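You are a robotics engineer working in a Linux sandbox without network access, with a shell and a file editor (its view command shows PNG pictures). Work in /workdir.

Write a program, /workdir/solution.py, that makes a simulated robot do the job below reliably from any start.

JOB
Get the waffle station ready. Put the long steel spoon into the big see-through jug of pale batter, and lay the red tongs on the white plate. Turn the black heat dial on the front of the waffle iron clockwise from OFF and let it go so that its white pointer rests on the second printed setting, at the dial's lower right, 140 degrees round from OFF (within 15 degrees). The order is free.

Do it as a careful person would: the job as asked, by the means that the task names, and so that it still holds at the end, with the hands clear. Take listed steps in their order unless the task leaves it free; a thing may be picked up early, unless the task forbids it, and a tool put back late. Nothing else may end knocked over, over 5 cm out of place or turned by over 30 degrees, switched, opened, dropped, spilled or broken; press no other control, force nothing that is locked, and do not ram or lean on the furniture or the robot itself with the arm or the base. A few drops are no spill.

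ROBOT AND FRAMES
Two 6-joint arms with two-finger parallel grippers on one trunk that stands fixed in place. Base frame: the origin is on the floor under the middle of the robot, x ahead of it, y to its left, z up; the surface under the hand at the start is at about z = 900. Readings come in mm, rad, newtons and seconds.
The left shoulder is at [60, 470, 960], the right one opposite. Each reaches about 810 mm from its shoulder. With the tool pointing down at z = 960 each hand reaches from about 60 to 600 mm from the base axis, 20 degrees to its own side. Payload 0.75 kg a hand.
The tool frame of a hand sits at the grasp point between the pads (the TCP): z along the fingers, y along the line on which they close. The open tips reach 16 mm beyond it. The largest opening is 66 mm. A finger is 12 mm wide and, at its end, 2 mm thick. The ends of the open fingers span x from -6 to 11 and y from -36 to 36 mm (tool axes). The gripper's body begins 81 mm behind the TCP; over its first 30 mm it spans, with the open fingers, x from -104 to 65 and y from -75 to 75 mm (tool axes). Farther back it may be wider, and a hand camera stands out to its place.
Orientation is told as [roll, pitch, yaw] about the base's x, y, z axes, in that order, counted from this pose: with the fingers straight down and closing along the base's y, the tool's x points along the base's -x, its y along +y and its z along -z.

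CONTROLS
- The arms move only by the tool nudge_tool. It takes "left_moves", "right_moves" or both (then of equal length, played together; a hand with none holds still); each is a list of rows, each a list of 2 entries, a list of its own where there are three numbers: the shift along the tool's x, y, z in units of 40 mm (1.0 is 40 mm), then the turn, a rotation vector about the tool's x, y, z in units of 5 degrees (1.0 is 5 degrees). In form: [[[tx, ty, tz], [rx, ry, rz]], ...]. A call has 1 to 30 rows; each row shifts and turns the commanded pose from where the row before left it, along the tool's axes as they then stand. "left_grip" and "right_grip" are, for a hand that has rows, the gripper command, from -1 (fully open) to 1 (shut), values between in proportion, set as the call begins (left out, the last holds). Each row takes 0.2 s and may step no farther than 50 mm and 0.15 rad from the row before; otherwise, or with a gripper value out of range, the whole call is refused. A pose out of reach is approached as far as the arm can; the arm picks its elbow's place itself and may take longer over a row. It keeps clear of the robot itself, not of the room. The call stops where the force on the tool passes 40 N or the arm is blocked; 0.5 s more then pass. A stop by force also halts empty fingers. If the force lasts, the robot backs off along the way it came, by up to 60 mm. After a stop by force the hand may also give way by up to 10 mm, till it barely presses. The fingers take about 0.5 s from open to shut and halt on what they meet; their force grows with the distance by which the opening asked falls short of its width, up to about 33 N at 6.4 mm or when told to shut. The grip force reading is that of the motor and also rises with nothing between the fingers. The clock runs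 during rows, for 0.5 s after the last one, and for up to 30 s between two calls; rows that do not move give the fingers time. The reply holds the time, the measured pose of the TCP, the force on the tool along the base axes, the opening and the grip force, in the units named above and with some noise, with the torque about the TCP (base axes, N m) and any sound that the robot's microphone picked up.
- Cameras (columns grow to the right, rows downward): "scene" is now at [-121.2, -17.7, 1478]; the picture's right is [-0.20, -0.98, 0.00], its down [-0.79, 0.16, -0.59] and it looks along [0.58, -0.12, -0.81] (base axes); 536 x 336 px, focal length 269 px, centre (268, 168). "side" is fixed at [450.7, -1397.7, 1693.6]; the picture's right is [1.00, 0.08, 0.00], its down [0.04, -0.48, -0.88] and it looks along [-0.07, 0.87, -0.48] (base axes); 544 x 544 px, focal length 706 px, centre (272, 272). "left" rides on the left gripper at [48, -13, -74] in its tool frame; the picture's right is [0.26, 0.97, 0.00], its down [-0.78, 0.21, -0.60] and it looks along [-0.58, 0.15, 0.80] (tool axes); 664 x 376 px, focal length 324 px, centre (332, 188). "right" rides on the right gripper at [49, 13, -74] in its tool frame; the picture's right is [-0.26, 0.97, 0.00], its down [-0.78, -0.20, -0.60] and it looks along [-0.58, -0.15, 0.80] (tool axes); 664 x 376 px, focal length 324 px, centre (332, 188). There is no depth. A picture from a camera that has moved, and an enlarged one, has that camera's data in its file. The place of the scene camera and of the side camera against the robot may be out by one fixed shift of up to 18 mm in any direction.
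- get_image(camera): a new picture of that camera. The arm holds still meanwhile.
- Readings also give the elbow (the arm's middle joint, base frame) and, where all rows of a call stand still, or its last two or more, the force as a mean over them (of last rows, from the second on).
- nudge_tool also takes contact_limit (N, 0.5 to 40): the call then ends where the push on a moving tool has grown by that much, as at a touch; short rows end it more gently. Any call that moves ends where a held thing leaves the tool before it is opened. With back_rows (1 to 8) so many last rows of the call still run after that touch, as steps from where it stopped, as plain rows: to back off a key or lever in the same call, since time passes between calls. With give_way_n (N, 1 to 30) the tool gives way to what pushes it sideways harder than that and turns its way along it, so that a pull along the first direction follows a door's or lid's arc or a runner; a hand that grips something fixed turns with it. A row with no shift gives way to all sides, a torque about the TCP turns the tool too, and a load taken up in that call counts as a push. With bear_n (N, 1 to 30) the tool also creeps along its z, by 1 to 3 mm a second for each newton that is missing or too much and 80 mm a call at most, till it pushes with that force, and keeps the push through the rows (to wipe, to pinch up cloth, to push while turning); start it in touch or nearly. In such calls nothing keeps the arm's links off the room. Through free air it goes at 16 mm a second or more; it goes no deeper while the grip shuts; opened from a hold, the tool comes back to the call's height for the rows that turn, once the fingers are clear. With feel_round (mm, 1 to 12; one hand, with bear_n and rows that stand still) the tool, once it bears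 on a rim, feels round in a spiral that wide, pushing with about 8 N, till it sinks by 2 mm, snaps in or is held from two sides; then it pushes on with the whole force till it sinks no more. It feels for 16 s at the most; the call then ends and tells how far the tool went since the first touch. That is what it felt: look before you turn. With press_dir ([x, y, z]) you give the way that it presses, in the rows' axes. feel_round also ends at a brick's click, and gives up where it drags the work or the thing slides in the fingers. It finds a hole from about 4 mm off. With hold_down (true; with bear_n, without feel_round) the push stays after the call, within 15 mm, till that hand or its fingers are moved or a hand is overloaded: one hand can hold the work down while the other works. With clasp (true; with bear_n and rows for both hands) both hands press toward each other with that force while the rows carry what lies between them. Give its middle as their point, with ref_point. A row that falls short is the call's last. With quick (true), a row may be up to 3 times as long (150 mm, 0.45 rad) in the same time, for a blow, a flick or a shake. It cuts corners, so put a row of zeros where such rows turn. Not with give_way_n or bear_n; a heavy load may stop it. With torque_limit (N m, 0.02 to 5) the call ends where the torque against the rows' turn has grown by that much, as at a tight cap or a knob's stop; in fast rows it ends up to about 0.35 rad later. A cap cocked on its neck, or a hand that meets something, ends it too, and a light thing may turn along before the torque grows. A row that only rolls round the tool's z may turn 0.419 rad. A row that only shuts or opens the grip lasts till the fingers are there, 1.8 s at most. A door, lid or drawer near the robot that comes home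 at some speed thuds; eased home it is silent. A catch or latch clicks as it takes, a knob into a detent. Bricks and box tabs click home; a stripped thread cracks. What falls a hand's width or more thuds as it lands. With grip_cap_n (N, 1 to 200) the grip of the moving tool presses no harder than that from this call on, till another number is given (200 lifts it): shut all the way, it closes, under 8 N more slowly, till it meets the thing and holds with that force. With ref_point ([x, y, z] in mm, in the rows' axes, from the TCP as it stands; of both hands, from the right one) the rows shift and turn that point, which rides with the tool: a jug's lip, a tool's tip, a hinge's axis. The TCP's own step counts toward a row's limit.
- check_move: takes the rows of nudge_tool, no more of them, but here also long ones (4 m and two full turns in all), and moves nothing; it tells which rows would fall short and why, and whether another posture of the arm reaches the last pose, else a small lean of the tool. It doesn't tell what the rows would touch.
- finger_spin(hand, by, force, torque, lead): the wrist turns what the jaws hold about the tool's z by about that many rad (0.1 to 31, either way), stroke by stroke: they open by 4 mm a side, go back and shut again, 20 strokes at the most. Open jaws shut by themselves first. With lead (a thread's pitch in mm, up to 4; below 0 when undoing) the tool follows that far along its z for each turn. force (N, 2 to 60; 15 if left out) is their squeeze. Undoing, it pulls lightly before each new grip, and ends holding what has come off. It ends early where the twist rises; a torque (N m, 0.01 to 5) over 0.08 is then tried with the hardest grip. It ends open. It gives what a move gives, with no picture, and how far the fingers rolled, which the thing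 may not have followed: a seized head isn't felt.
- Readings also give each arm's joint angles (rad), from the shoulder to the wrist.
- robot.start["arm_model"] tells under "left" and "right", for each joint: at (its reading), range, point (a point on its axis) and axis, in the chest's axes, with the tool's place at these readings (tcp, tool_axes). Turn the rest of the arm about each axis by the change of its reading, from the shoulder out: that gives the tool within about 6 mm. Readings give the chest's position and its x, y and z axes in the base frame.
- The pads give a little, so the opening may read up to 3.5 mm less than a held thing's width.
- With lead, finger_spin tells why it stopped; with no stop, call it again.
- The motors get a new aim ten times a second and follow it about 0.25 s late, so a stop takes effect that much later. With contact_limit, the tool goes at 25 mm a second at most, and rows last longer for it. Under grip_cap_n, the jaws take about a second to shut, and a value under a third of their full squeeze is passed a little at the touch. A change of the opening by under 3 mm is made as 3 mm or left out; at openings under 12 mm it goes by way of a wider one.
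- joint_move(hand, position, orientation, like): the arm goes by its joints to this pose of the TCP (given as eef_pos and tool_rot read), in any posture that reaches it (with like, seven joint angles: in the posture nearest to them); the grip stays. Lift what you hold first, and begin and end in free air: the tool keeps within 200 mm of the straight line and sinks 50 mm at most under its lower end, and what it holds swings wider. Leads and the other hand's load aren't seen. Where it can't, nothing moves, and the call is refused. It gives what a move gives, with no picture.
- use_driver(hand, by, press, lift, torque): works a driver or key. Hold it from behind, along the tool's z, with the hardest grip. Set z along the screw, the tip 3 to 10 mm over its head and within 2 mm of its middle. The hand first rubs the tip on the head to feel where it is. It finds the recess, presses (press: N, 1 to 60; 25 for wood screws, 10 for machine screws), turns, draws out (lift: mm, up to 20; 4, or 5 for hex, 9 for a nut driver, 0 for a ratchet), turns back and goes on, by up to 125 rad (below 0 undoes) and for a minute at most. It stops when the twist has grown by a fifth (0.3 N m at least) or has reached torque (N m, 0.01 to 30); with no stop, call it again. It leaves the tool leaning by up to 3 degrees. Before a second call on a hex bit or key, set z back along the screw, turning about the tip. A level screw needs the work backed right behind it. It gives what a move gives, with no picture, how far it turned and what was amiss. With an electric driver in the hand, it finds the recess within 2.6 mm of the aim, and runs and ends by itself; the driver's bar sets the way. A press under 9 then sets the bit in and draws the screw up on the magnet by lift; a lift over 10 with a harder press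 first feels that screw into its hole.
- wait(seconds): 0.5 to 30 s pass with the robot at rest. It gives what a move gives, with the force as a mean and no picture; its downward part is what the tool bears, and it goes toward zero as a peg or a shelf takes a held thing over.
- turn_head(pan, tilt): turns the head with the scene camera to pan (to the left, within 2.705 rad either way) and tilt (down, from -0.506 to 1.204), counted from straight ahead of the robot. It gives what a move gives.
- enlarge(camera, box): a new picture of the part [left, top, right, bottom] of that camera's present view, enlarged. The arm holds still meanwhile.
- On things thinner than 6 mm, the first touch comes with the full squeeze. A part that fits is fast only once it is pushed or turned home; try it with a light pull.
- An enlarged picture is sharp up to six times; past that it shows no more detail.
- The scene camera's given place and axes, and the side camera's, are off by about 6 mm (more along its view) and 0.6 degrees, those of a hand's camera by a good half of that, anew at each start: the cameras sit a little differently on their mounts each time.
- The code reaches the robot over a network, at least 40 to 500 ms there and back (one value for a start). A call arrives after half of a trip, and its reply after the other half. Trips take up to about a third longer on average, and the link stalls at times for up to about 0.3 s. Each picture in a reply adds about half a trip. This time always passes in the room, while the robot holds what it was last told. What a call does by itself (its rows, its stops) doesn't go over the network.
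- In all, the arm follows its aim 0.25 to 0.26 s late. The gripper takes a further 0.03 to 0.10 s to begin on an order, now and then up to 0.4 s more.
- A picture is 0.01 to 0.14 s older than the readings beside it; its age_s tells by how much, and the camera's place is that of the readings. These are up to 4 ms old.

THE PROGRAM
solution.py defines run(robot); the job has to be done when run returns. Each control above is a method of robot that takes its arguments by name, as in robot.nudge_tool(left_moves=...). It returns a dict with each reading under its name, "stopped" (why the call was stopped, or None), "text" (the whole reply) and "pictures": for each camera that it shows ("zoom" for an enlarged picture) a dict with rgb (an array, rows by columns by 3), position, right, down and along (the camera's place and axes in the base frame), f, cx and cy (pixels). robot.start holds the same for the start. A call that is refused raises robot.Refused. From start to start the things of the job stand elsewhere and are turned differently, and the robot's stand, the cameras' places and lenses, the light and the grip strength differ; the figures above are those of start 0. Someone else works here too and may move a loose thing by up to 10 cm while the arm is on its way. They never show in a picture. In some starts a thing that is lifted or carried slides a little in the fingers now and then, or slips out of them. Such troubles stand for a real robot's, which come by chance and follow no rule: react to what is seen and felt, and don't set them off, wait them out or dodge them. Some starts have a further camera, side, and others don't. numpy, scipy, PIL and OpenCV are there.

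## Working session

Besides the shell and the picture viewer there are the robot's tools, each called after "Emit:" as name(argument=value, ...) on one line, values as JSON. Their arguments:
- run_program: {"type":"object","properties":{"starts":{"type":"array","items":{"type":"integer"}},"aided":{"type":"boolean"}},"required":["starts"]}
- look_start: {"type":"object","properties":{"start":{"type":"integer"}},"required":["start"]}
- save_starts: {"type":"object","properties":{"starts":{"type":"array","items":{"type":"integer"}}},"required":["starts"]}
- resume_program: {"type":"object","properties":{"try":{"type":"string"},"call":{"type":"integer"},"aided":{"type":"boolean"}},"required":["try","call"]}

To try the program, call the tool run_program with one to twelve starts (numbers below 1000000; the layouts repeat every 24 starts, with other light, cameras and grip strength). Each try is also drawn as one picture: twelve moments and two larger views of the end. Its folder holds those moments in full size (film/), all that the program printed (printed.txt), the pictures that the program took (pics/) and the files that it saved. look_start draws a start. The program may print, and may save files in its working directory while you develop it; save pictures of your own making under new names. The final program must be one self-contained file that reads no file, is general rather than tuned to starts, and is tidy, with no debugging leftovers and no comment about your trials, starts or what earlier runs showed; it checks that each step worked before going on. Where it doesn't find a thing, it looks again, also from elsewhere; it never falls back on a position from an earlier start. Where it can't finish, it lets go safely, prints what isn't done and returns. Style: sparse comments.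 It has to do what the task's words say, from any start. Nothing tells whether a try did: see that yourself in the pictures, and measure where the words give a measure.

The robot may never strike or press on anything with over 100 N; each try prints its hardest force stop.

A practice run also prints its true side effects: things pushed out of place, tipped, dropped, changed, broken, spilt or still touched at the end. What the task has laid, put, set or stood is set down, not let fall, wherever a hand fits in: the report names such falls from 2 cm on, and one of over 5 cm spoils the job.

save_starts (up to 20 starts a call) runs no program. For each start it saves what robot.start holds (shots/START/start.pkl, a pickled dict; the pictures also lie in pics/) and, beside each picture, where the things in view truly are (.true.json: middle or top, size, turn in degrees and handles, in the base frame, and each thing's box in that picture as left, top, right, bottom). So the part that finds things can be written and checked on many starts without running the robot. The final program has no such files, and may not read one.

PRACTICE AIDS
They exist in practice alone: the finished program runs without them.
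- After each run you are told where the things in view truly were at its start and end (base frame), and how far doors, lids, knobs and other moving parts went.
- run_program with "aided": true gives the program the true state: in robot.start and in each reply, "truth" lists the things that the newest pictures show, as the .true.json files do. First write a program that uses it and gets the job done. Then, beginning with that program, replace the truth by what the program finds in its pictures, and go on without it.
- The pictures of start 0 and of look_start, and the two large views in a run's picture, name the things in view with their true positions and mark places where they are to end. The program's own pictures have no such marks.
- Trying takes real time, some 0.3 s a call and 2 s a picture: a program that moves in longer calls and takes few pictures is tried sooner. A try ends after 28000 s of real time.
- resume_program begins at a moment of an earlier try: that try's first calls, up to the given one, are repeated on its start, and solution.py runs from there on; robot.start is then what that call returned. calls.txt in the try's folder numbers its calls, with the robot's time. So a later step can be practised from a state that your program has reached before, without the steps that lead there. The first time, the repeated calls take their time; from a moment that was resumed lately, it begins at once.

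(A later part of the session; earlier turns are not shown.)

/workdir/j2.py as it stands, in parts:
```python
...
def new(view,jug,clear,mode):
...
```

Emit:
run_program(starts=[9612,9613,9614,9615,9616,9617,9618,9619,9620,9621,9622,9623])

```text
start 9612: the program ran to its end; ended at 283 s after 145 calls; force stops 0; side effects: none; picture: runs/048_start9612/film.png
truly, at the start (base frame, mm): spoon middle [313.0, 218.0, 909.0], turned -168.0 degrees; batter jug middle [575.0, 326.0, 973.0], turned 65.0 degrees; tongs middle [324.0, -4.0, 915.0], turned 42.0 degrees; side plate middle [352.0, -381.0, 910.0], turned 130.0 degrees; waffle heat dial middle [532.0, -19.0, 964.0], turned to 0.0 degrees (shut 0.0, open 210.0); blender speed dial middle [650.0, 671.0, 1066.0], turned to 0.0 degrees (shut 0.0, open 120.0)
truly, at the end (base frame, mm): spoon middle [586.0, 302.0, 991.0], turned 167.0 degrees; batter jug middle [576.0, 326.0, 973.0], turned 65.0 degrees; tongs middle [349.0, -371.0, 932.0], turned 43.0 degrees; side plate middle [352.0, -381.0, 910.0], turned 130.0 degrees; waffle heat dial middle [532.0, -19.0, 964.0], turned to 136.7 degrees (shut 0.0, open 210.0); blender speed dial middle [650.0, 671.0, 1066.0], turned to 0.0 degrees (shut 0.0, open 120.0)
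truly, parts that move: waffle heat dial turns from 0 (shut) to 210 (open) degrees: 0 at the start, 0 to 140.3 on the way, 136.7 at the end; blender speed dial turns from 0 (shut) to 120 (open) degrees: 0 at the start, 0 to 0 on the way, 0 at the end; top counter unit drawer slides from 0 (shut) to 475 (open) mm: 0 at the start, 0 to 0 on the way, 0 at the end; second counter unit drawer slides from 0 (shut) to 475 (open) mm: 0 at the start, 0 to 0 on the way, 0 at the end; waffle iron lid turns from 0 (shut) to 86 (open) degrees: -0 at the start, -0 to -0 on the way, -0 at the end; right counter cupboard door turns from 0 (shut) to 108 (open) degrees: 0 at the start, 0 to 0 on the way, 0 at the end; frothing disc turns from 0 (shut) to 360 (open) degrees: 0 at the start, 0 to 0 on the way, 0 at the end; blender hood turns from 0 (shut) to 98 (open) degrees: -0 at the start, -0 to -0 on the way, -0 at the end
Trouble: the tongs cannot be seen under the hand

start 9613: the program ran to its end; ended at 337 s after 170 calls; force stops 0; side effects: none; picture: runs/048_start9613/film.png
truly, at the start (base frame, mm): spoon middle [326.0, 206.0, 909.0], turned 46.0 degrees; batter jug middle [554.0, 292.0, 973.0], turned -28.0 degrees; tongs middle [335.0, -37.0, 915.0], turned 25.0 degrees; side plate middle [341.0, -320.0, 910.0], turned -67.0 degrees; waffle heat dial middle [532.0, 31.0, 964.0], turned to 0.0 degrees (shut 0.0, open 210.0); blender speed dial middle [650.0, 721.0, 1066.0], turned to 0.0 degrees (shut 0.0, open 120.0)
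truly, at the end (base frame, mm): spoon middle [557.0, 293.0, 989.0], turned -163.0 degrees; batter jug middle [555.0, 292.0, 973.0], turned -28.0 degrees; tongs middle [357.0, -339.0, 932.0], turned -124.0 degrees; side plate middle [341.0, -320.0, 910.0], turned -67.0 degrees; waffle heat dial middle [532.0, 31.0, 964.0], turned to 137.1 degrees (shut 0.0, open 210.0)
truly, parts that move: waffle heat dial turns from 0 (shut) to 210 (open) degrees: 0 at the start, 0 to 140.2 on the way, 137.1 at the end; blender speed dial turns from 0 (shut) to 120 (open) degrees: 0 at the start, 0 to 0 on the way, 0 at the end; top counter unit drawer slides from 0 (shut) to 475 (open) mm: 0 at the start, 0 to 0 on the way, 0 at the end; waffle iron lid turns from 0 (shut) to 86 (open) degrees: -0 at the start, -0 to -0 on the way, -0 at the end; second counter unit drawer slides from 0 (shut) to 475 (open) mm: 0 at the start, 0 to 0 on the way, 0 at the end
Trouble: the tongs cannot be seen under the hand
Trouble: the spoon slipped out of the fingers
Trouble: the spoon slipped out of the fingers

start 9614: the program ran to its end; ended at 235 s after 139 calls; force stops 0; side effects: none; picture: runs/048_start9614/film.png
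truly, at the start (base frame, mm): spoon middle [347.0, 174.0, 909.0], turned 160.0 degrees; batter jug middle [537.0, 153.0, 973.0], turned -79.0 degrees; tongs middle [367.0, -154.0, 915.0], turned 141.0 degrees; side plate middle [360.0, -507.0, 910.0], turned -151.0 degrees; waffle heat dial middle [532.0, -19.0, 964.0], turned to 0.0 degrees (shut 0.0, open 210.0); blender speed dial middle [650.0, 671.0, 1066.0], turned to 0.0 degrees (shut 0.0, open 120.0)
truly, at the end (base frame, mm): spoon middle [571.0, 150.0, 996.0], turned 110.0 degrees; batter jug middle [545.0, 149.0, 973.0], turned -77.0 degrees; tongs middle [333.0, -483.0, 932.0], turned 47.0 degrees; side plate middle [360.0, -507.0, 910.0], turned -150.0 degrees; waffle heat dial middle [532.0, -19.0, 964.0], turned to 141.4 degrees (shut 0.0, open 210.0); blender speed dial middle [650.0, 671.0, 1066.0], turned to 0.0 degrees (shut 0.0, open 120.0)
truly, parts that move: waffle heat dial turns from 0 (shut) to 210 (open) degrees: 0 at the start, 0 to 141.4 on the way, 141.4 at the end; blender speed dial turns from 0 (shut) to 120 (open) degrees: 0 at the start, 0 to 0 on the way, 0 at the end; top counter unit drawer slides from 0 (shut) to 475 (open) mm: 0 at the start, 0 to 0 on the way, 0 at the end; waffle iron lid turns from 0 (shut) to 86 (open) degrees: -0 at the start, -0 to -0 on the way, -0 at the end; second counter unit drawer slides from 0 (shut) to 475 (open) mm: 0 at the start, 0 to 0 on the way, 0 at the end

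start 9615: the program ran to its end; ended at 303 s after 167 calls; force stops 0; side effects: none; picture: runs/048_start9615/film.png
truly, at the start (base frame, mm): spoon middle [398.0, 242.0, 909.0], turned 167.0 degrees; batter jug middle [501.0, 421.0, 973.0], turned 101.0 degrees; tongs middle [368.0, 35.0, 915.0], turned 38.0 degrees; side plate middle [338.0, -261.0, 910.0], turned -1.0 degrees; waffle heat dial middle [532.0, 31.0, 964.0], turned to 0.0 degrees (shut 0.0, open 210.0); blender speed dial middle [650.0, 721.0, 1066.0], turned to 0.0 degrees (shut 0.0, open 120.0)
truly, at the end (base frame, mm): spoon middle [533.0, 401.0, 994.0], turned 162.0 degrees; batter jug middle [501.0, 421.0, 973.0], turned 101.0 degrees; tongs middle [320.0, -257.0, 932.0], turned 55.0 degrees; side plate middle [338.0, -261.0, 910.0], turned -1.0 degrees; waffle heat dial middle [532.0, 31.0, 964.0], turned to 140.8 degrees (shut 0.0, open 210.0)
truly, parts that move: waffle heat dial turns from 0 (shut) to 210 (open) degrees: 0 at the start, 0 to 140.8 on the way, 140.8 at the end; blender speed dial turns from 0 (shut) to 120 (open) degrees: 0 at the start, 0 to 0 on the way, 0 at the end; top counter unit drawer slides from 0 (shut) to 475 (open) mm: 0 at the start, 0 to 0 on the way, 0 at the end; second counter unit drawer slides from 0 (shut) to 475 (open) mm: 0 at the start, 0 to 0 on the way, 0 at the end; waffle iron lid turns from 0 (shut) to 86 (open) degrees: -0 at the start, -0 to -0 on the way, -0 at the end; frothing disc turns from 0 (shut) to 360 (open) degrees: 0 at the start, 0 to 0 on the way, 0 at the end; blender hood turns from 0 (shut) to 98 (open) degrees: -0 at the start, -0 to -0 on the way, -0 at the end; pulse key slides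 from 0 (shut) to 2 (open) mm: -0 at the start, -0 to -0 on the way, -0 at the end
Trouble: the spoon slipped out of the fingers

start 9616: the program ran to its end; ended at 223 s after 120 calls; force stops 0; side effects: none; picture: runs/048_start9616/film.png
truly, at the start (base frame, mm): spoon middle [312.0, 287.0, 909.0], turned 141.0 degrees; batter jug middle [590.0, 151.0, 973.0], turned -179.0 degrees; tongs middle [373.0, -85.0, 915.0], turned -179.0 degrees; side plate middle [345.0, -408.0, 910.0], turned -148.0 degrees; waffle heat dial middle [532.0, -19.0, 964.0], turned to 0.0 degrees (shut 0.0, open 210.0); blender speed dial middle [650.0, 671.0, 1066.0], turned to 0.0 degrees (shut 0.0, open 120.0)
truly, at the end (base frame, mm): spoon middle [635.0, 142.0, 995.0], turned 160.0 degrees; batter jug middle [589.0, 154.0, 973.0], turned -179.0 degrees; tongs middle [336.0, -406.0, 932.0], turned 43.0 degrees; side plate middle [345.0, -408.0, 910.0], turned -148.0 degrees; waffle heat dial middle [532.0, -19.0, 964.0], turned to 140.0 degrees (shut 0.0, open 210.0); blender speed dial middle [650.0, 671.0, 1066.0], turned to 0.0 degrees (shut 0.0, open 120.0)
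truly, parts that move: waffle heat dial turns from 0 (shut) to 210 (open) degrees: 0 at the start, 0 to 140.9 on the way, 140 at the end; blender speed dial turns from 0 (shut) to 120 (open) degrees: 0 at the start, 0 to 0 on the way, 0 at the end; top counter unit drawer slides from 0 (shut) to 475 (open) mm: 0 at the start, 0 to 0 on the way, 0 at the end; second counter unit drawer slides from 0 (shut) to 475 (open) mm: 0 at the start, 0 to 0 on the way, 0 at the end; waffle iron lid turns from 0 (shut) to 86 (open) degrees: -0 at the start, -0 to -0 on the way, -0 at the end; right counter cupboard door turns from 0 (shut) to 108 (open) degrees: 0 at the start, 0 to 0 on the way, 0 at the end
Trouble: the tongs cannot be seen under the hand

start 9617: the program ran to its end; ended at 390 s after 195 calls; force stops 0; side effects: none; picture: runs/048_start9617/film.png
truly, at the start (base frame, mm): spoon middle [339.0, 196.0, 909.0], turned -4.0 degrees; batter jug middle [570.0, 252.0, 973.0], turned -129.0 degrees; tongs middle [342.0, 2.0, 915.0], turned -172.0 degrees; side plate middle [348.0, -241.0, 910.0], turned 11.0 degrees; waffle heat dial middle [532.0, -69.0, 964.0], turned to 0.0 degrees (shut 0.0, open 210.0); blender speed dial middle [650.0, 621.0, 1066.0], turned to 0.0 degrees (shut 0.0, open 120.0); pulse key middle [655.0, 691.0, 1059.0], slid to -0.0 (shut 0.0, open 2.0)
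truly, at the end (base frame, mm): spoon middle [606.0, 247.0, 996.0], turned 156.0 degrees; batter jug middle [568.0, 249.0, 973.0], turned -125.0 degrees; tongs middle [335.0, -254.0, 932.0], turned 137.0 degrees; side plate middle [348.0, -241.0, 910.0], turned 11.0 degrees; waffle heat dial middle [532.0, -69.0, 964.0], turned to 139.1 degrees (shut 0.0, open 210.0); blender speed dial middle [650.0, 621.0, 1066.0], turned to 0.0 degrees (shut 0.0, open 120.0)
truly, parts that move: waffle heat dial turns from 0 (shut) to 210 (open) degrees: 0 at the start, 0 to 139.1 on the way, 139.1 at the end; blender speed dial turns from 0 (shut) to 120 (open) degrees: 0 at the start, 0 to 0 on the way, 0 at the end; pulse key slides from 0 (shut) to 2 (open) mm: -0 at the start, -0 to -0 on the way, -0 at the end; top counter unit drawer slides from 0 (shut) to 475 (open) mm: 0 at the start, 0 to 0 on the way, 0 at the end; second counter unit drawer slides from 0 (shut) to 475 (open) mm: 0 at the start, 0 to 0 on the way, 0 at the end; waffle iron lid turns from 0 (shut) to 86 (open) degrees: -0 at the start, -0 to -0 on the way, -0 at the end; right counter cupboard door turns from 0 (shut) to 108 (open) degrees: 0 at the start, 0 to 0 on the way, 0 at the end; frothing disc turns from 0 (shut) to 360 (open) degrees: 0 at the start, 0 to 0 on the way, 0 at the end
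Trouble: the tongs cannot be seen under the hand
Trouble: the spoon slipped out of the fingers
Trouble: the spoon slipped out of the fingers

start 9618: the program ran to its end; ended at 222 s after 122 calls; force stops 0; side effects: none; picture: runs/048_start9618/film.png
truly, at the start (base frame, mm): spoon middle [278.0, 355.0, 909.0], turned 65.0 degrees; batter jug middle [595.0, 214.0, 973.0], turned -62.0 degrees; tongs middle [365.0, -39.0, 915.0], turned -80.0 degrees; side plate middle [388.0, -325.0, 910.0], turned 149.0 degrees; waffle heat dial middle [532.0, 31.0, 964.0], turned to 0.0 degrees (shut 0.0, open 210.0)
truly, at the end (base frame, mm): spoon middle [607.0, 217.0, 991.0], turned 150.0 degrees; batter jug middle [595.0, 213.0, 973.0], turned -62.0 degrees; tongs middle [401.0, -342.0, 932.0], turned -117.0 degrees; side plate middle [388.0, -325.0, 910.0], turned 149.0 degrees; waffle heat dial middle [532.0, 31.0, 964.0], turned to 134.2 degrees (shut 0.0, open 210.0); blender speed dial middle [650.0, 721.0, 1066.0], turned to 0.0 degrees (shut 0.0, open 120.0)
truly, parts that move: waffle heat dial turns from 0 (shut) to 210 (open) degrees: 0 at the start, 0 to 140.4 on the way, 134.2 at the end; top counter unit drawer slides from 0 (shut) to 475 (open) mm: 0 at the start, 0 to 0 on the way, 0 at the end; waffle iron lid turns from 0 (shut) to 86 (open) degrees: -0 at the start, -0 to -0 on the way, -0 at the end; second counter unit drawer slides from 0 (shut) to 475 (open) mm: 0 at the start, 0 to 0 on the way, 0 at the end; blender speed dial turns from 0 (shut) to 120 (open) degrees: 0 at the start, 0 to 0 on the way, 0 at the end; right counter cupboard door turns from 0 (shut) to 108 (open) degrees: 0 at the start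, 0 to 0 on the way, 0 at the end
Trouble: the spoon cannot be seen under the hand

start 9619: the program ran to its end; ended at 239 s after 133 calls; force stops 0; side effects: none; picture: runs/048_start9619/film.png
truly, at the start (base frame, mm): spoon middle [337.0, 185.0, 909.0], turned 89.0 degrees; batter jug middle [577.0, 313.0, 973.0], turned 50.0 degrees; tongs middle [431.0, -113.0, 915.0], turned -82.0 degrees; side plate middle [313.0, -396.0, 910.0], turned 164.0 degrees; waffle heat dial middle [532.0, -69.0, 964.0], turned to 0.0 degrees (shut 0.0, open 210.0); blender speed dial middle [650.0, 621.0, 1066.0], turned to 0.0 degrees (shut 0.0, open 120.0); pulse key middle [655.0, 691.0, 1059.0], slid to -0.0 (shut 0.0, open 2.0)
truly, at the end (base frame, mm): spoon middle [572.0, 285.0, 990.0], turned 179.0 degrees; batter jug middle [571.0, 310.0, 973.0], turned 54.0 degrees; tongs middle [322.0, -406.0, 932.0], turned -104.0 degrees; side plate middle [313.0, -396.0, 910.0], turned 164.0 degrees; waffle heat dial middle [532.0, -69.0, 964.0], turned to 138.7 degrees (shut 0.0, open 210.0); blender speed dial middle [650.0, 621.0, 1066.0], turned to 0.0 degrees (shut 0.0, open 120.0)
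truly, parts that move: waffle heat dial turns from 0 (shut) to 210 (open) degrees: 0 at the start, 0 to 138.7 on the way, 138.7 at the end; blender speed dial turns from 0 (shut) to 120 (open) degrees: 0 at the start, 0 to 0 on the way, 0 at the end; pulse key slides from 0 (shut) to 2 (open) mm: -0 at the start, -0 to -0 on the way, -0 at the end; top counter unit drawer slides from 0 (shut) to 475 (open) mm: 0 at the start, 0 to 0 on the way, 0 at the end; waffle iron lid turns from 0 (shut) to 86 (open) degrees: -0 at the start, -0 to -0 on the way, -0 at the end; second counter unit drawer slides from 0 (shut) to 475 (open) mm: 0 at the start, 0 to 0 on the way, 0 at the end; frothing disc turns from 0 (shut) to 360 (open) degrees: 0 at the start, 0 to 0 on the way, 0 at the end; blender hood turns from 0 (shut) to 98 (open) degrees: -0 at the start, -0 to -0 on the way, -0 at the end

start 9620: the program ran to its end; ended at 176 s after 107 calls; force stops 0; side effects: none; picture: runs/048_start9620/film.png
truly, at the start (base frame, mm): spoon middle [364.0, 158.0, 909.0], turned 10.0 degrees; batter jug middle [591.0, 248.0, 973.0], turned 3.0 degrees; tongs middle [371.0, -116.0, 915.0], turned 29.0 degrees; side plate middle [327.0, -358.0, 910.0], turned 6.0 degrees; waffle heat dial middle [532.0, 31.0, 964.0], turned to 0.0 degrees (shut 0.0, open 210.0); blender speed dial middle [650.0, 721.0, 1066.0], turned to 0.0 degrees (shut 0.0, open 120.0)
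truly, at the end (base frame, mm): spoon middle [599.0, 233.0, 993.0], turned 153.0 degrees; batter jug middle [592.0, 247.0, 973.0], turned 2.0 degrees; tongs middle [343.0, -368.0, 932.0], turned -120.0 degrees; side plate middle [327.0, -358.0, 910.0], turned 6.0 degrees; waffle heat dial middle [532.0, 31.0, 964.0], turned to 134.1 degrees (shut 0.0, open 210.0)
truly, parts that move: waffle heat dial turns from 0 (shut) to 210 (open) degrees: 0 at the start, 0 to 139.6 on the way, 134.1 at the end; blender speed dial turns from 0 (shut) to 120 (open) degrees: 0 at the start, 0 to 0 on the way, 0 at the end; top counter unit drawer slides from 0 (shut) to 475 (open) mm: 0 at the start, 0 to 0 on the way, 0 at the end; second counter unit drawer slides from 0 (shut) to 475 (open) mm: 0 at the start, 0 to 0 on the way, 0 at the end; waffle iron lid turns from 0 (shut) to 86 (open) degrees: -0 at the start, -0 to -0 on the way, -0 at the end

start 9621: the program ran to its end; ended at 217 s after 132 calls; force stops 0; side effects: none; picture: runs/048_start9621/film.png
truly, at the start (base frame, mm): spoon middle [347.0, 205.0, 909.0], turned 4.0 degrees; batter jug middle [571.0, 325.0, 973.0], turned 6.0 degrees; tongs middle [390.0, -94.0, 915.0], turned 0.0 degrees; side plate middle [409.0, -321.0, 910.0], turned -83.0 degrees; waffle heat dial middle [582.0, -19.0, 964.0], turned to 0.0 degrees (shut 0.0, open 210.0)
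truly, at the end (base frame, mm): spoon middle [571.0, 304.0, 991.0], turned 162.0 degrees; batter jug middle [572.0, 321.0, 973.0], turned 8.0 degrees; tongs middle [404.0, -299.0, 933.0], turned 45.0 degrees; side plate middle [409.0, -321.0, 910.0], turned -83.0 degrees; waffle heat dial middle [582.0, -19.0, 964.0], turned to 138.9 degrees (shut 0.0, open 210.0)
truly, parts that move: waffle heat dial turns from 0 (shut) to 210 (open) degrees: 0 at the start, 0 to 138.9 on the way, 138.9 at the end; top counter unit drawer slides from 0 (shut) to 475 (open) mm: 0 at the start, 0 to 0 on the way, 0 at the end; waffle iron lid turns from 0 (shut) to 86 (open) degrees: -0 at the start, -0 to -0 on the way, -0 at the end; second counter unit drawer slides from 0 (shut) to 475 (open) mm: 0 at the start, 0 to 0 on the way, 0 at the end; third counter unit drawer slides from 0 (shut) to 475 (open) mm: 0 at the start, 0 to 0 on the way, 0 at the end; blender speed dial turns from 0 (shut) to 120 (open) degrees: 0 at the start, 0 to 0 on the way, 0 at the end; frothing disc turns from 0 (shut) to 360 (open) degrees: 0 at the start, 0 to 0 on the way, 0 at the end; blender hood turns from 0 (shut) to 98 (open) degrees: -0 at the start, -0 to -0 on the way, -0 at the end

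start 9622: the program ran to its end; ended at 189 s after 107 calls; force stops 0; side effects: none; picture: runs/048_start9622/film.png
truly, at the start (base frame, mm): spoon middle [361.0, 380.0, 909.0], turned 5.0 degrees; batter jug middle [576.0, 228.0, 973.0], turned 113.0 degrees; tongs middle [269.0, -66.0, 915.0], turned -90.0 degrees; side plate middle [403.0, -424.0, 910.0], turned -73.0 degrees; waffle heat dial middle [532.0, 31.0, 964.0], turned to 0.0 degrees (shut 0.0, open 210.0)
truly, at the end (base frame, mm): spoon middle [596.0, 202.0, 990.0], turned 147.0 degrees; batter jug middle [576.0, 228.0, 973.0], turned 113.0 degrees; tongs middle [406.0, -432.0, 932.0], turned -134.0 degrees; side plate middle [403.0, -424.0, 910.0], turned -73.0 degrees; waffle heat dial middle [532.0, 31.0, 964.0], turned to 138.4 degrees (shut 0.0, open 210.0)
truly, parts that move: waffle heat dial turns from 0 (shut) to 210 (open) degrees: 0 at the start, 0 to 138.7 on the way, 138.4 at the end; top counter unit drawer slides from 0 (shut) to 475 (open) mm: 0 at the start, 0 to 0 on the way, 0 at the end; second counter unit drawer slides from 0 (shut) to 475 (open) mm: 0 at the start, 0 to 0 on the way, 0 at the end; waffle iron lid turns from 0 (shut) to 86 (open) degrees: -0 at the start, -0 to -0 on the way, -0 at the end; blender speed dial turns from 0 (shut) to 120 (open) degrees: 0 at the start, 0 to 0 on the way, 0 at the end; right counter cupboard door turns from 0 (shut) to 108 (open) degrees: 0 at the start, 0 to 0 on the way, 0 at the end

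start 9623: the program ran to its end; ended at 192 s after 105 calls; force stops 0; side effects: none; picture: runs/048_start9623/film.png
truly, at the start (base frame, mm): spoon middle [291.0, 256.0, 909.0], turned -132.0 degrees; batter jug middle [527.0, 473.0, 973.0], turned 28.0 degrees; tongs middle [375.0, 25.0, 915.0], turned -144.0 degrees; side plate middle [358.0, -249.0, 910.0], turned -113.0 degrees; waffle heat dial middle [532.0, -19.0, 964.0], turned to 0.0 degrees (shut 0.0, open 210.0); blender speed dial middle [650.0, 671.0, 1066.0], turned to 0.0 degrees (shut 0.0, open 120.0)
truly, at the end (base frame, mm): spoon middle [539.0, 455.0, 994.0], turned 171.0 degrees; batter jug middle [527.0, 471.0, 973.0], turned 27.0 degrees; tongs middle [348.0, -258.0, 932.0], turned -174.0 degrees; side plate middle [358.0, -249.0, 910.0], turned -113.0 degrees; waffle heat dial middle [532.0, -19.0, 964.0], turned to 140.2 degrees (shut 0.0, open 210.0); blender speed dial middle [650.0, 671.0, 1066.0], turned to 0.0 degrees (shut 0.0, open 120.0)
truly, parts that move: waffle heat dial turns from 0 (shut) to 210 (open) degrees: 0 at the start, 0 to 141.7 on the way, 140.2 at the end; blender speed dial turns from 0 (shut) to 120 (open) degrees: 0 at the start, 0 to 0 on the way, 0 at the end; top counter unit drawer slides from 0 (shut) to 475 (open) mm: 0 at the start, 0 to 0 on the way, 0 at the end; second counter unit drawer slides from 0 (shut) to 475 (open) mm: 0 at the start, 0 to 0 on the way, 0 at the end; waffle iron lid turns from 0 (shut) to 86 (open) degrees: -0 at the start, -0 to -0 on the way, -0 at the end; pulse key slides from 0 (shut) to 2 (open) mm: -0 at the start, -0 to -0 on the way, -0 at the end; frothing disc turns from 0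 (shut) to 360 (open) degrees: 0 at the start, 0 to 0 on the way, 0 at the end; blender hood turns from 0 (shut) to 98 (open) degrees: -0 at the start, -0 to -0 on the way, -0 at the end
```

View /workdir/runs/047_start9611/film.png

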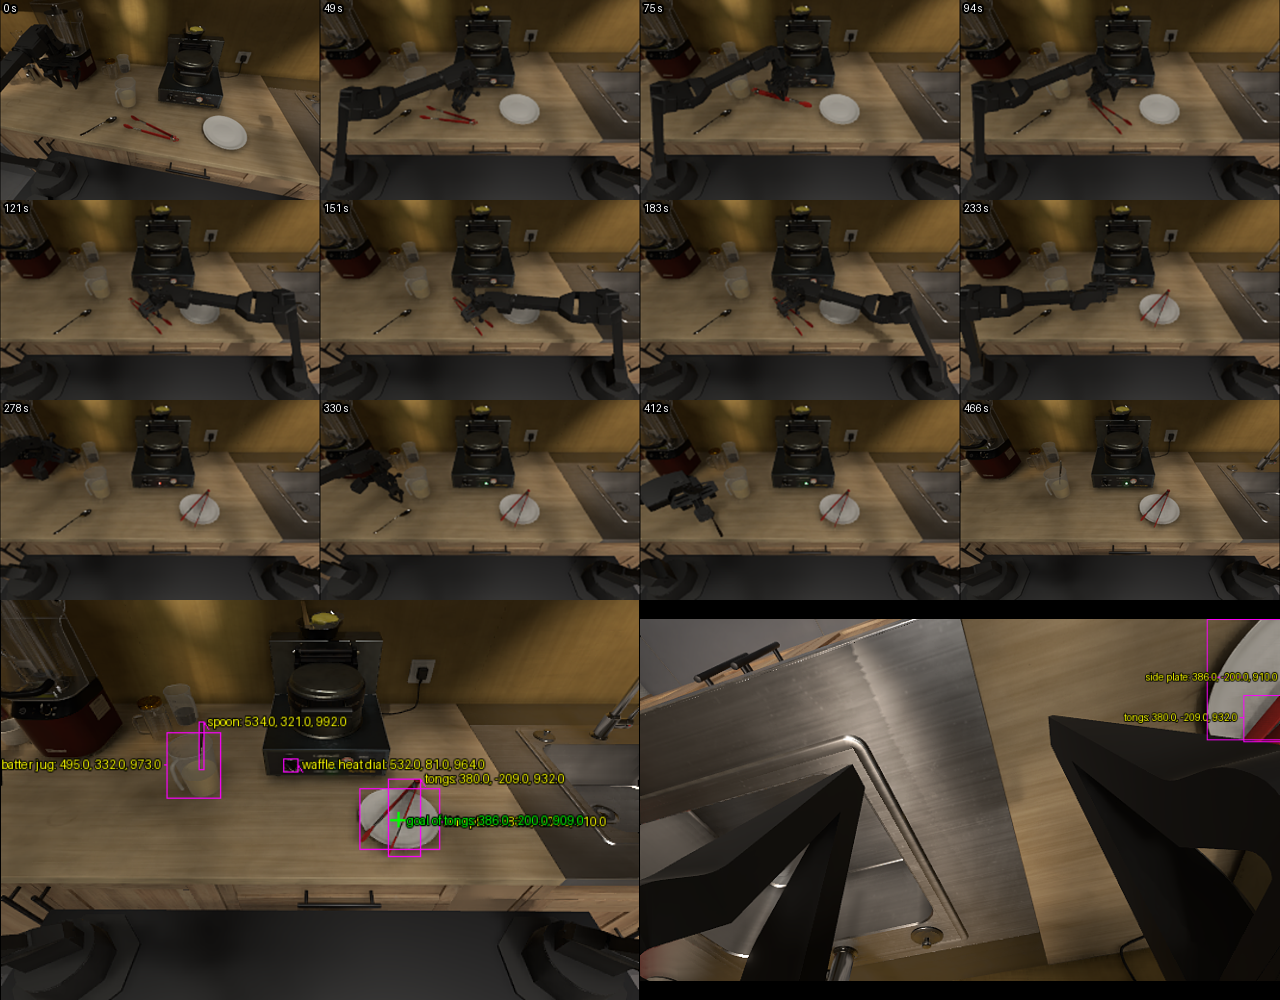

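```bash
cd /workdir && for s in 9602 9606 9611; do echo == $s; cat runs/047_start$s/printed.txt; done; grep -n -i "stop" runs/047_start9611/calls.txt | head; grep -n -i "stop" runs/047_start9606/calls.txt | head
```

```text
== 9602
Trouble: the fingers found no proper hold
== 9606
Trouble: the left arm was stopped: stopped in row 3 (left hand): the force on the tool passed its limit at 40 N (the readings are from after the stop); the commanded pose is now the measured one
== 9611
Trouble: the plate can no longer be seen
Trouble: the spoon slipped out of the fingers
```

```bash
cd /workdir && python3 - <<'E'
from PIL import Image, ImageDraw
import glob
for name,run in (('a','047'),('b','048')):
    ds=sorted(glob.glob(f'runs/{run}_start*'))
    M=Image.new('RGB',(3*560,4*300))
    for i,d in enumerate(ds):
        im=Image.open(d+'/film.png').convert('RGB').crop((20,610,580,910))
        ImageDraw.Draw(im).text((4,4),d[-4:],fill='white')
        M.paste(im,((i%3)*560,(i//3)*300))
    M.save(f'v/end_{name}.png')
E
ls runs/047_start9611 runs/047_start9606; head -5 runs/047_start9606/calls.txt | cut -c1-250
echo; grep -n "#" solution.py | cut -c1-160; echo; grep -n "open(\|truth\|imwrite\|\.save(\|pickle\|^import\|^from\|print(" solution.py; md5sum solution.py final_047.py
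```

```text
runs/047_start9606:
calls.txt
film
film.png
pics
printed.txt
solution.py

runs/047_start9611:
calls.txt
film
film.png
pics
printed.txt
solution.py
1 1.6 s nudge_tool
2 3.1 s nudge_tool
3 4.3 s turn_head
4 4.4 s get_image
5 4.6 s enlarge

20:# The things, in their own frames.
21:SPOON_PROFILE = np.array([  # along, half width, height
31:PANEL_WORDS = [  # text, right of the dial, above it, width, height
36:DIAL_HEIGHT, DIAL_SETBACK = 64, 319  # above the counter and behind its front edge
41:# What the arms keep clear of: boxes (low, high) and a radius by which their sides are rounded out.
47:    "dial": [((0, -272, -64), (400, 50, 48), 0),  # the iron's body
48:             ((50, -210, 0), (400, 15, 216), 0),  # its lid
49:             ((-25, -165, 111), (60, -35, 171), 0),  # the lid's handle
50:             ((55, 570, -64), (400, 900, 450), 0),  # the blender
51:             ((150, -900, -64), (400, 900, 900), 0)]}  # what stands along the wall
53:# The hand, in the tool frame.
63:# The arm. Its joints are: swing, lean, elbow, forearm roll, wrist bend, hand roll.
69:JOINT_PLAY = np.array([0.3, 2.45, 1.0, 0.2, 0.35, 0.2]) * DEG  # with the wrist 500 mm out
76:# ---------------------------------------------------------------- geometry
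175:# ---------------------------------------------------------------- seeing
181:        self.doubt = doubt  # how far the camera's axes may be off
421:    rolls = [swung(roll * DEG, SPOON_HOLD, SPOON_SHAFT) for roll in (0, -90, 90)]  # it may turn flat to the pads
541:    patch[::2, ::2] += 0.05  # keeps blank areas from matching
554:    layout[11:20, 106:174], layout[30:34, 106:174] = 0.35, 0.3  # the maker's name and the line under it
556:    cv2.circle(layout, np.rint(40 + 8 * ray[1:] / ray[0]).astype(int).tolist(), 20, 1.0)  # the knob's shiny edge
650:# The finder, the least quality that counts from afar and from a hand, the height at rest, the middle, the size.
660:# ---------------------------------------------------------------- moving
751:            if self.firm:  # a thin part may still be between the pads
863:# ---------------------------------------------------------------- the job
871:# How a thing is fitted from close by, the least quality there, how it is fitted in the hand, how far it may swing,
872:# the height for the last look, the opening to come down with, the squeeze, and the widest hold that counts.
884:# Ways to hold each thing: the pose, what speaks against it, and whether the thing can go to its goal so.
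908:SPOON_LEANS = np.array([23, 17, 11, 4])  # less lean gives more reach, but less room at the rim
1064:    # ---- planning
1080:            value -= 0.1 * np.abs(goals[:, :3, 0] @ self.cameras["scene"].ray(goals[0, :3, 3]))  # best seen side-on
1138:    # ---- handling
1217:            arm.offset *= 0.6  # from this far, the hand's tilt weighs too much
1318:            arm.back_off(-5 * arm.tool[:3, 2])  # else the fingertips drag the dial as they open

5:import itertools
6:from collections import Counter, namedtuple
7:from contextlib import suppress
9:import cv2
10:import numpy as np
11:from numpy.linalg import inv, norm
12:from scipy.optimize import least_squares
13:from scipy.spatial.transform import Rotation
1368:            print("Trouble:", trouble)
1373:        print("Not done:", TASKS[name])
b5ea03d9878f688a067912435659178f  solution.py
b5ea03d9878f688a067912435659178f  final_047.py
```

View /workdir/v/end_a.png

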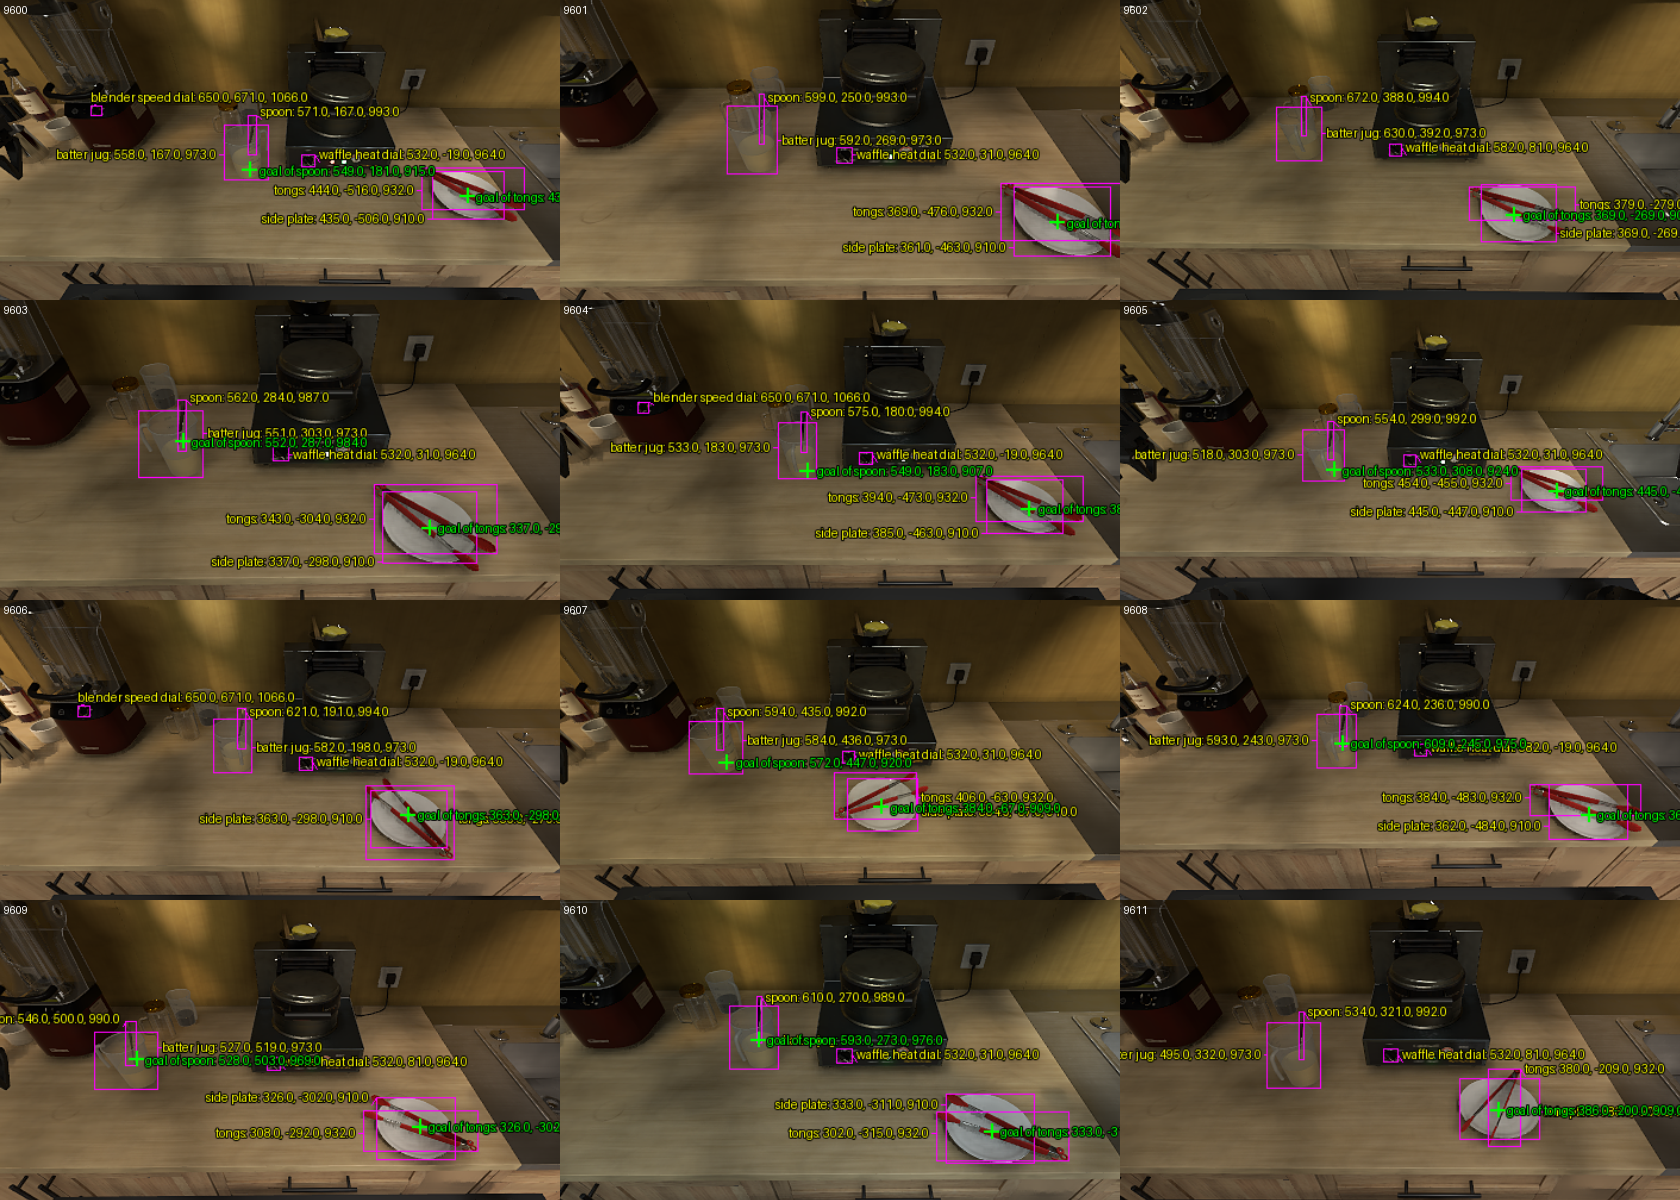

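View /workdir/v/end_b.png

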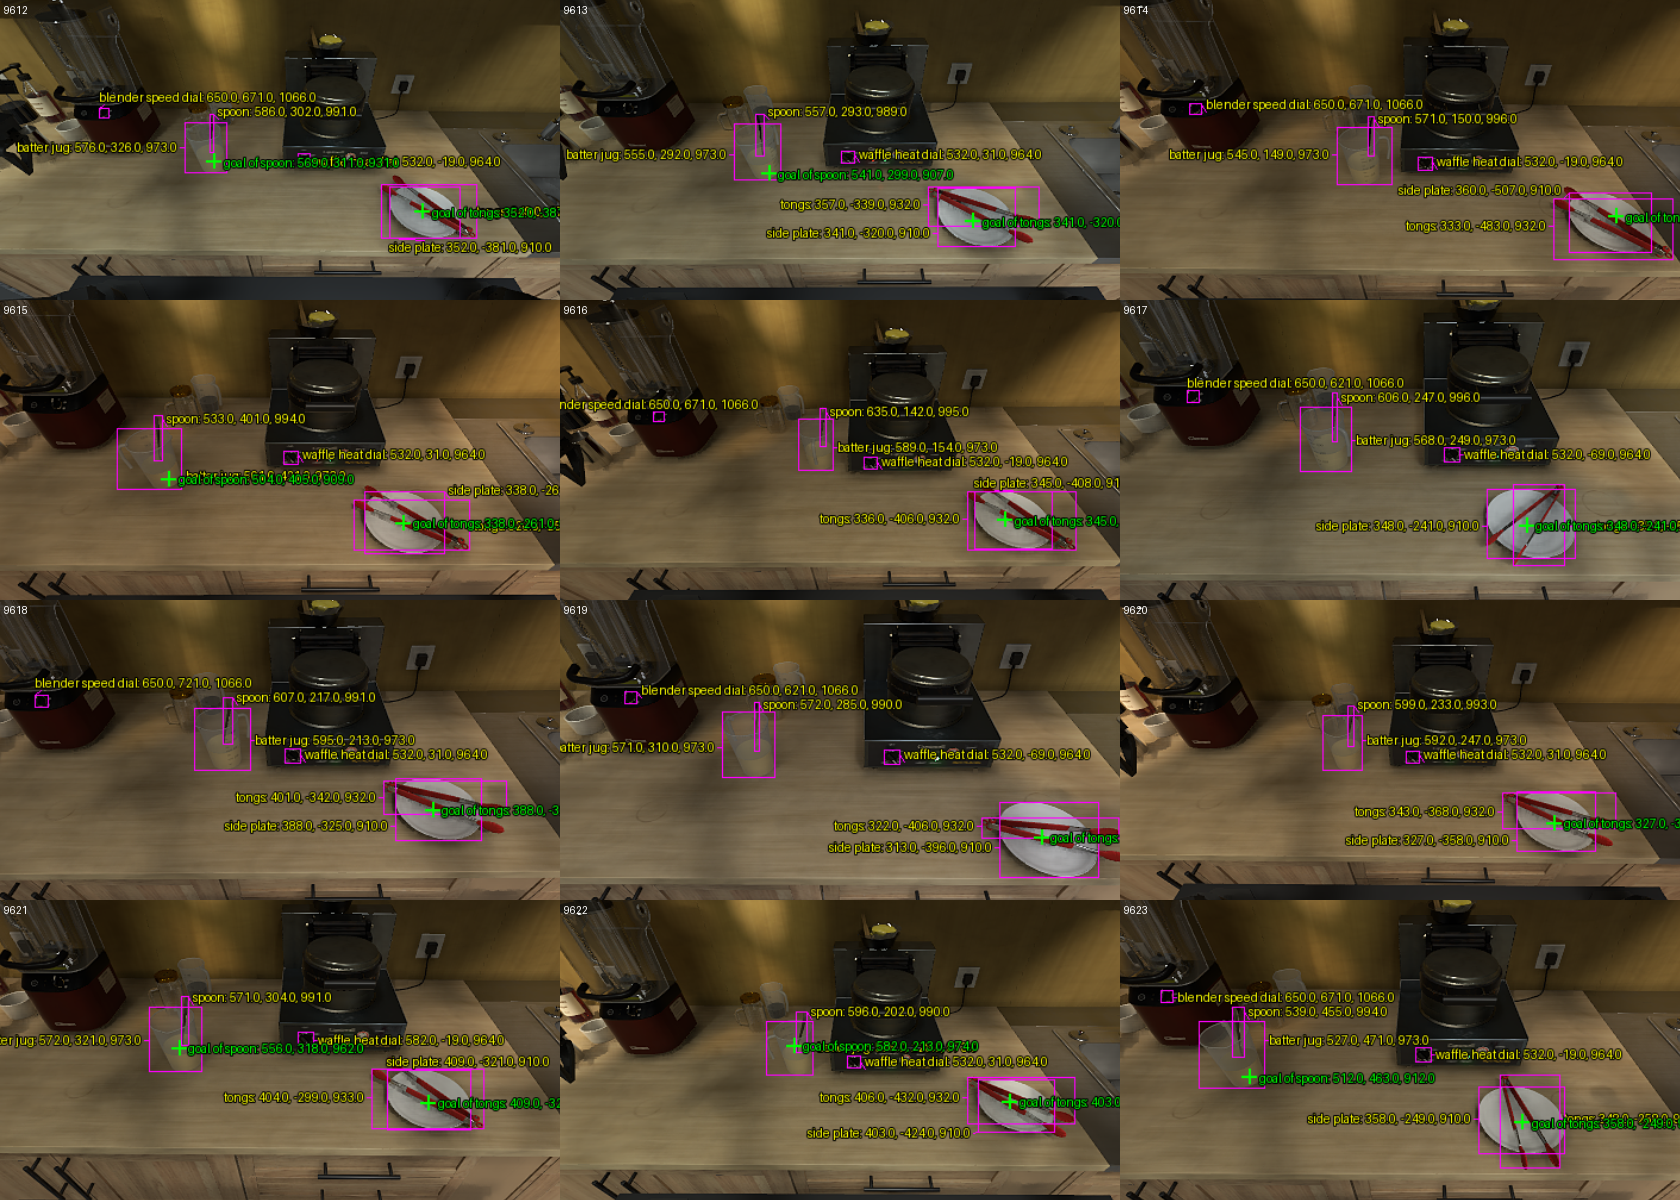

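View /workdir/runs/047_start9606/film.png

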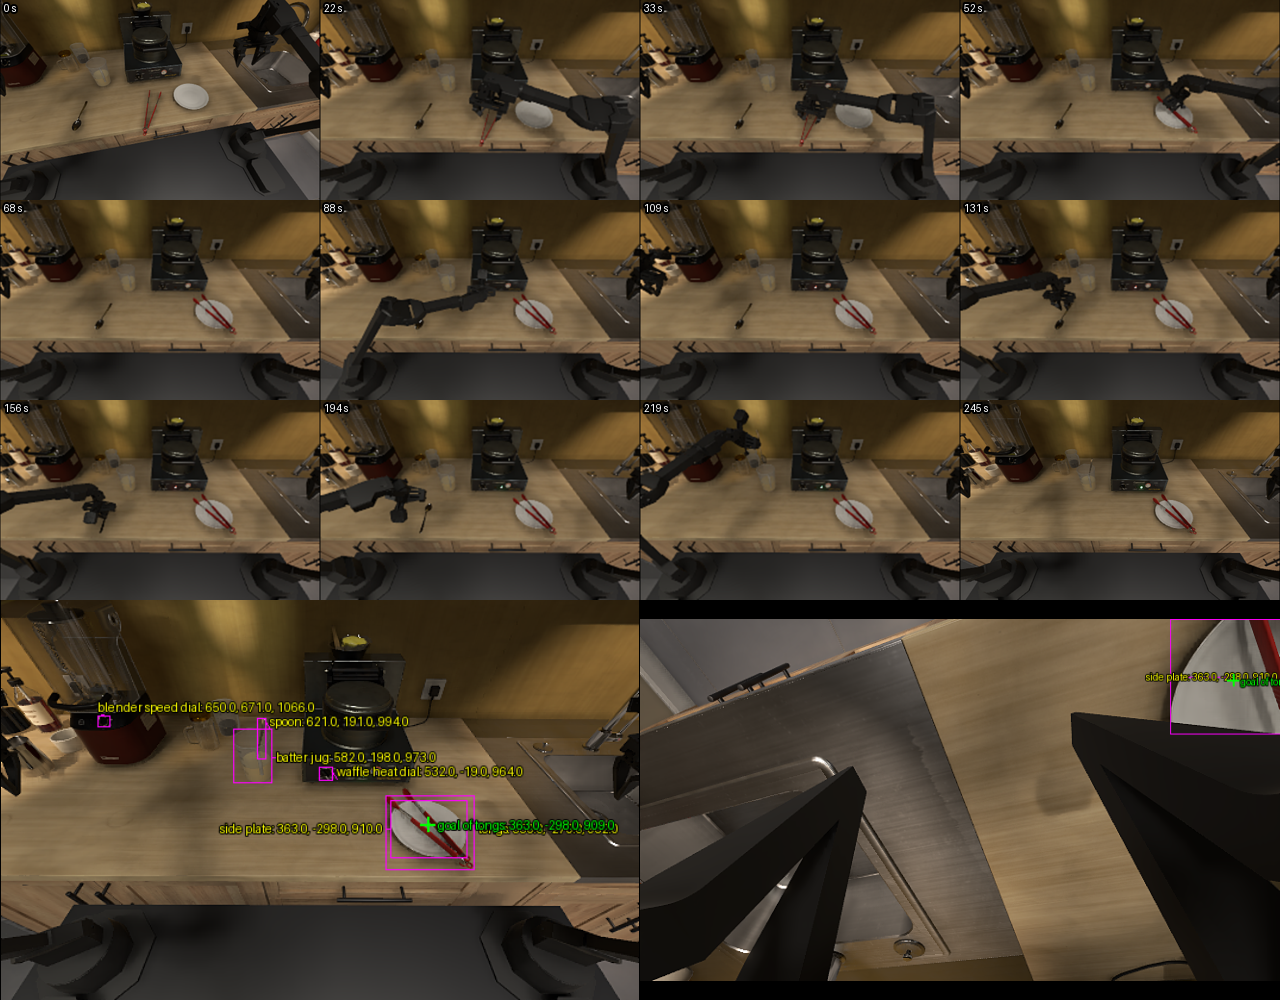

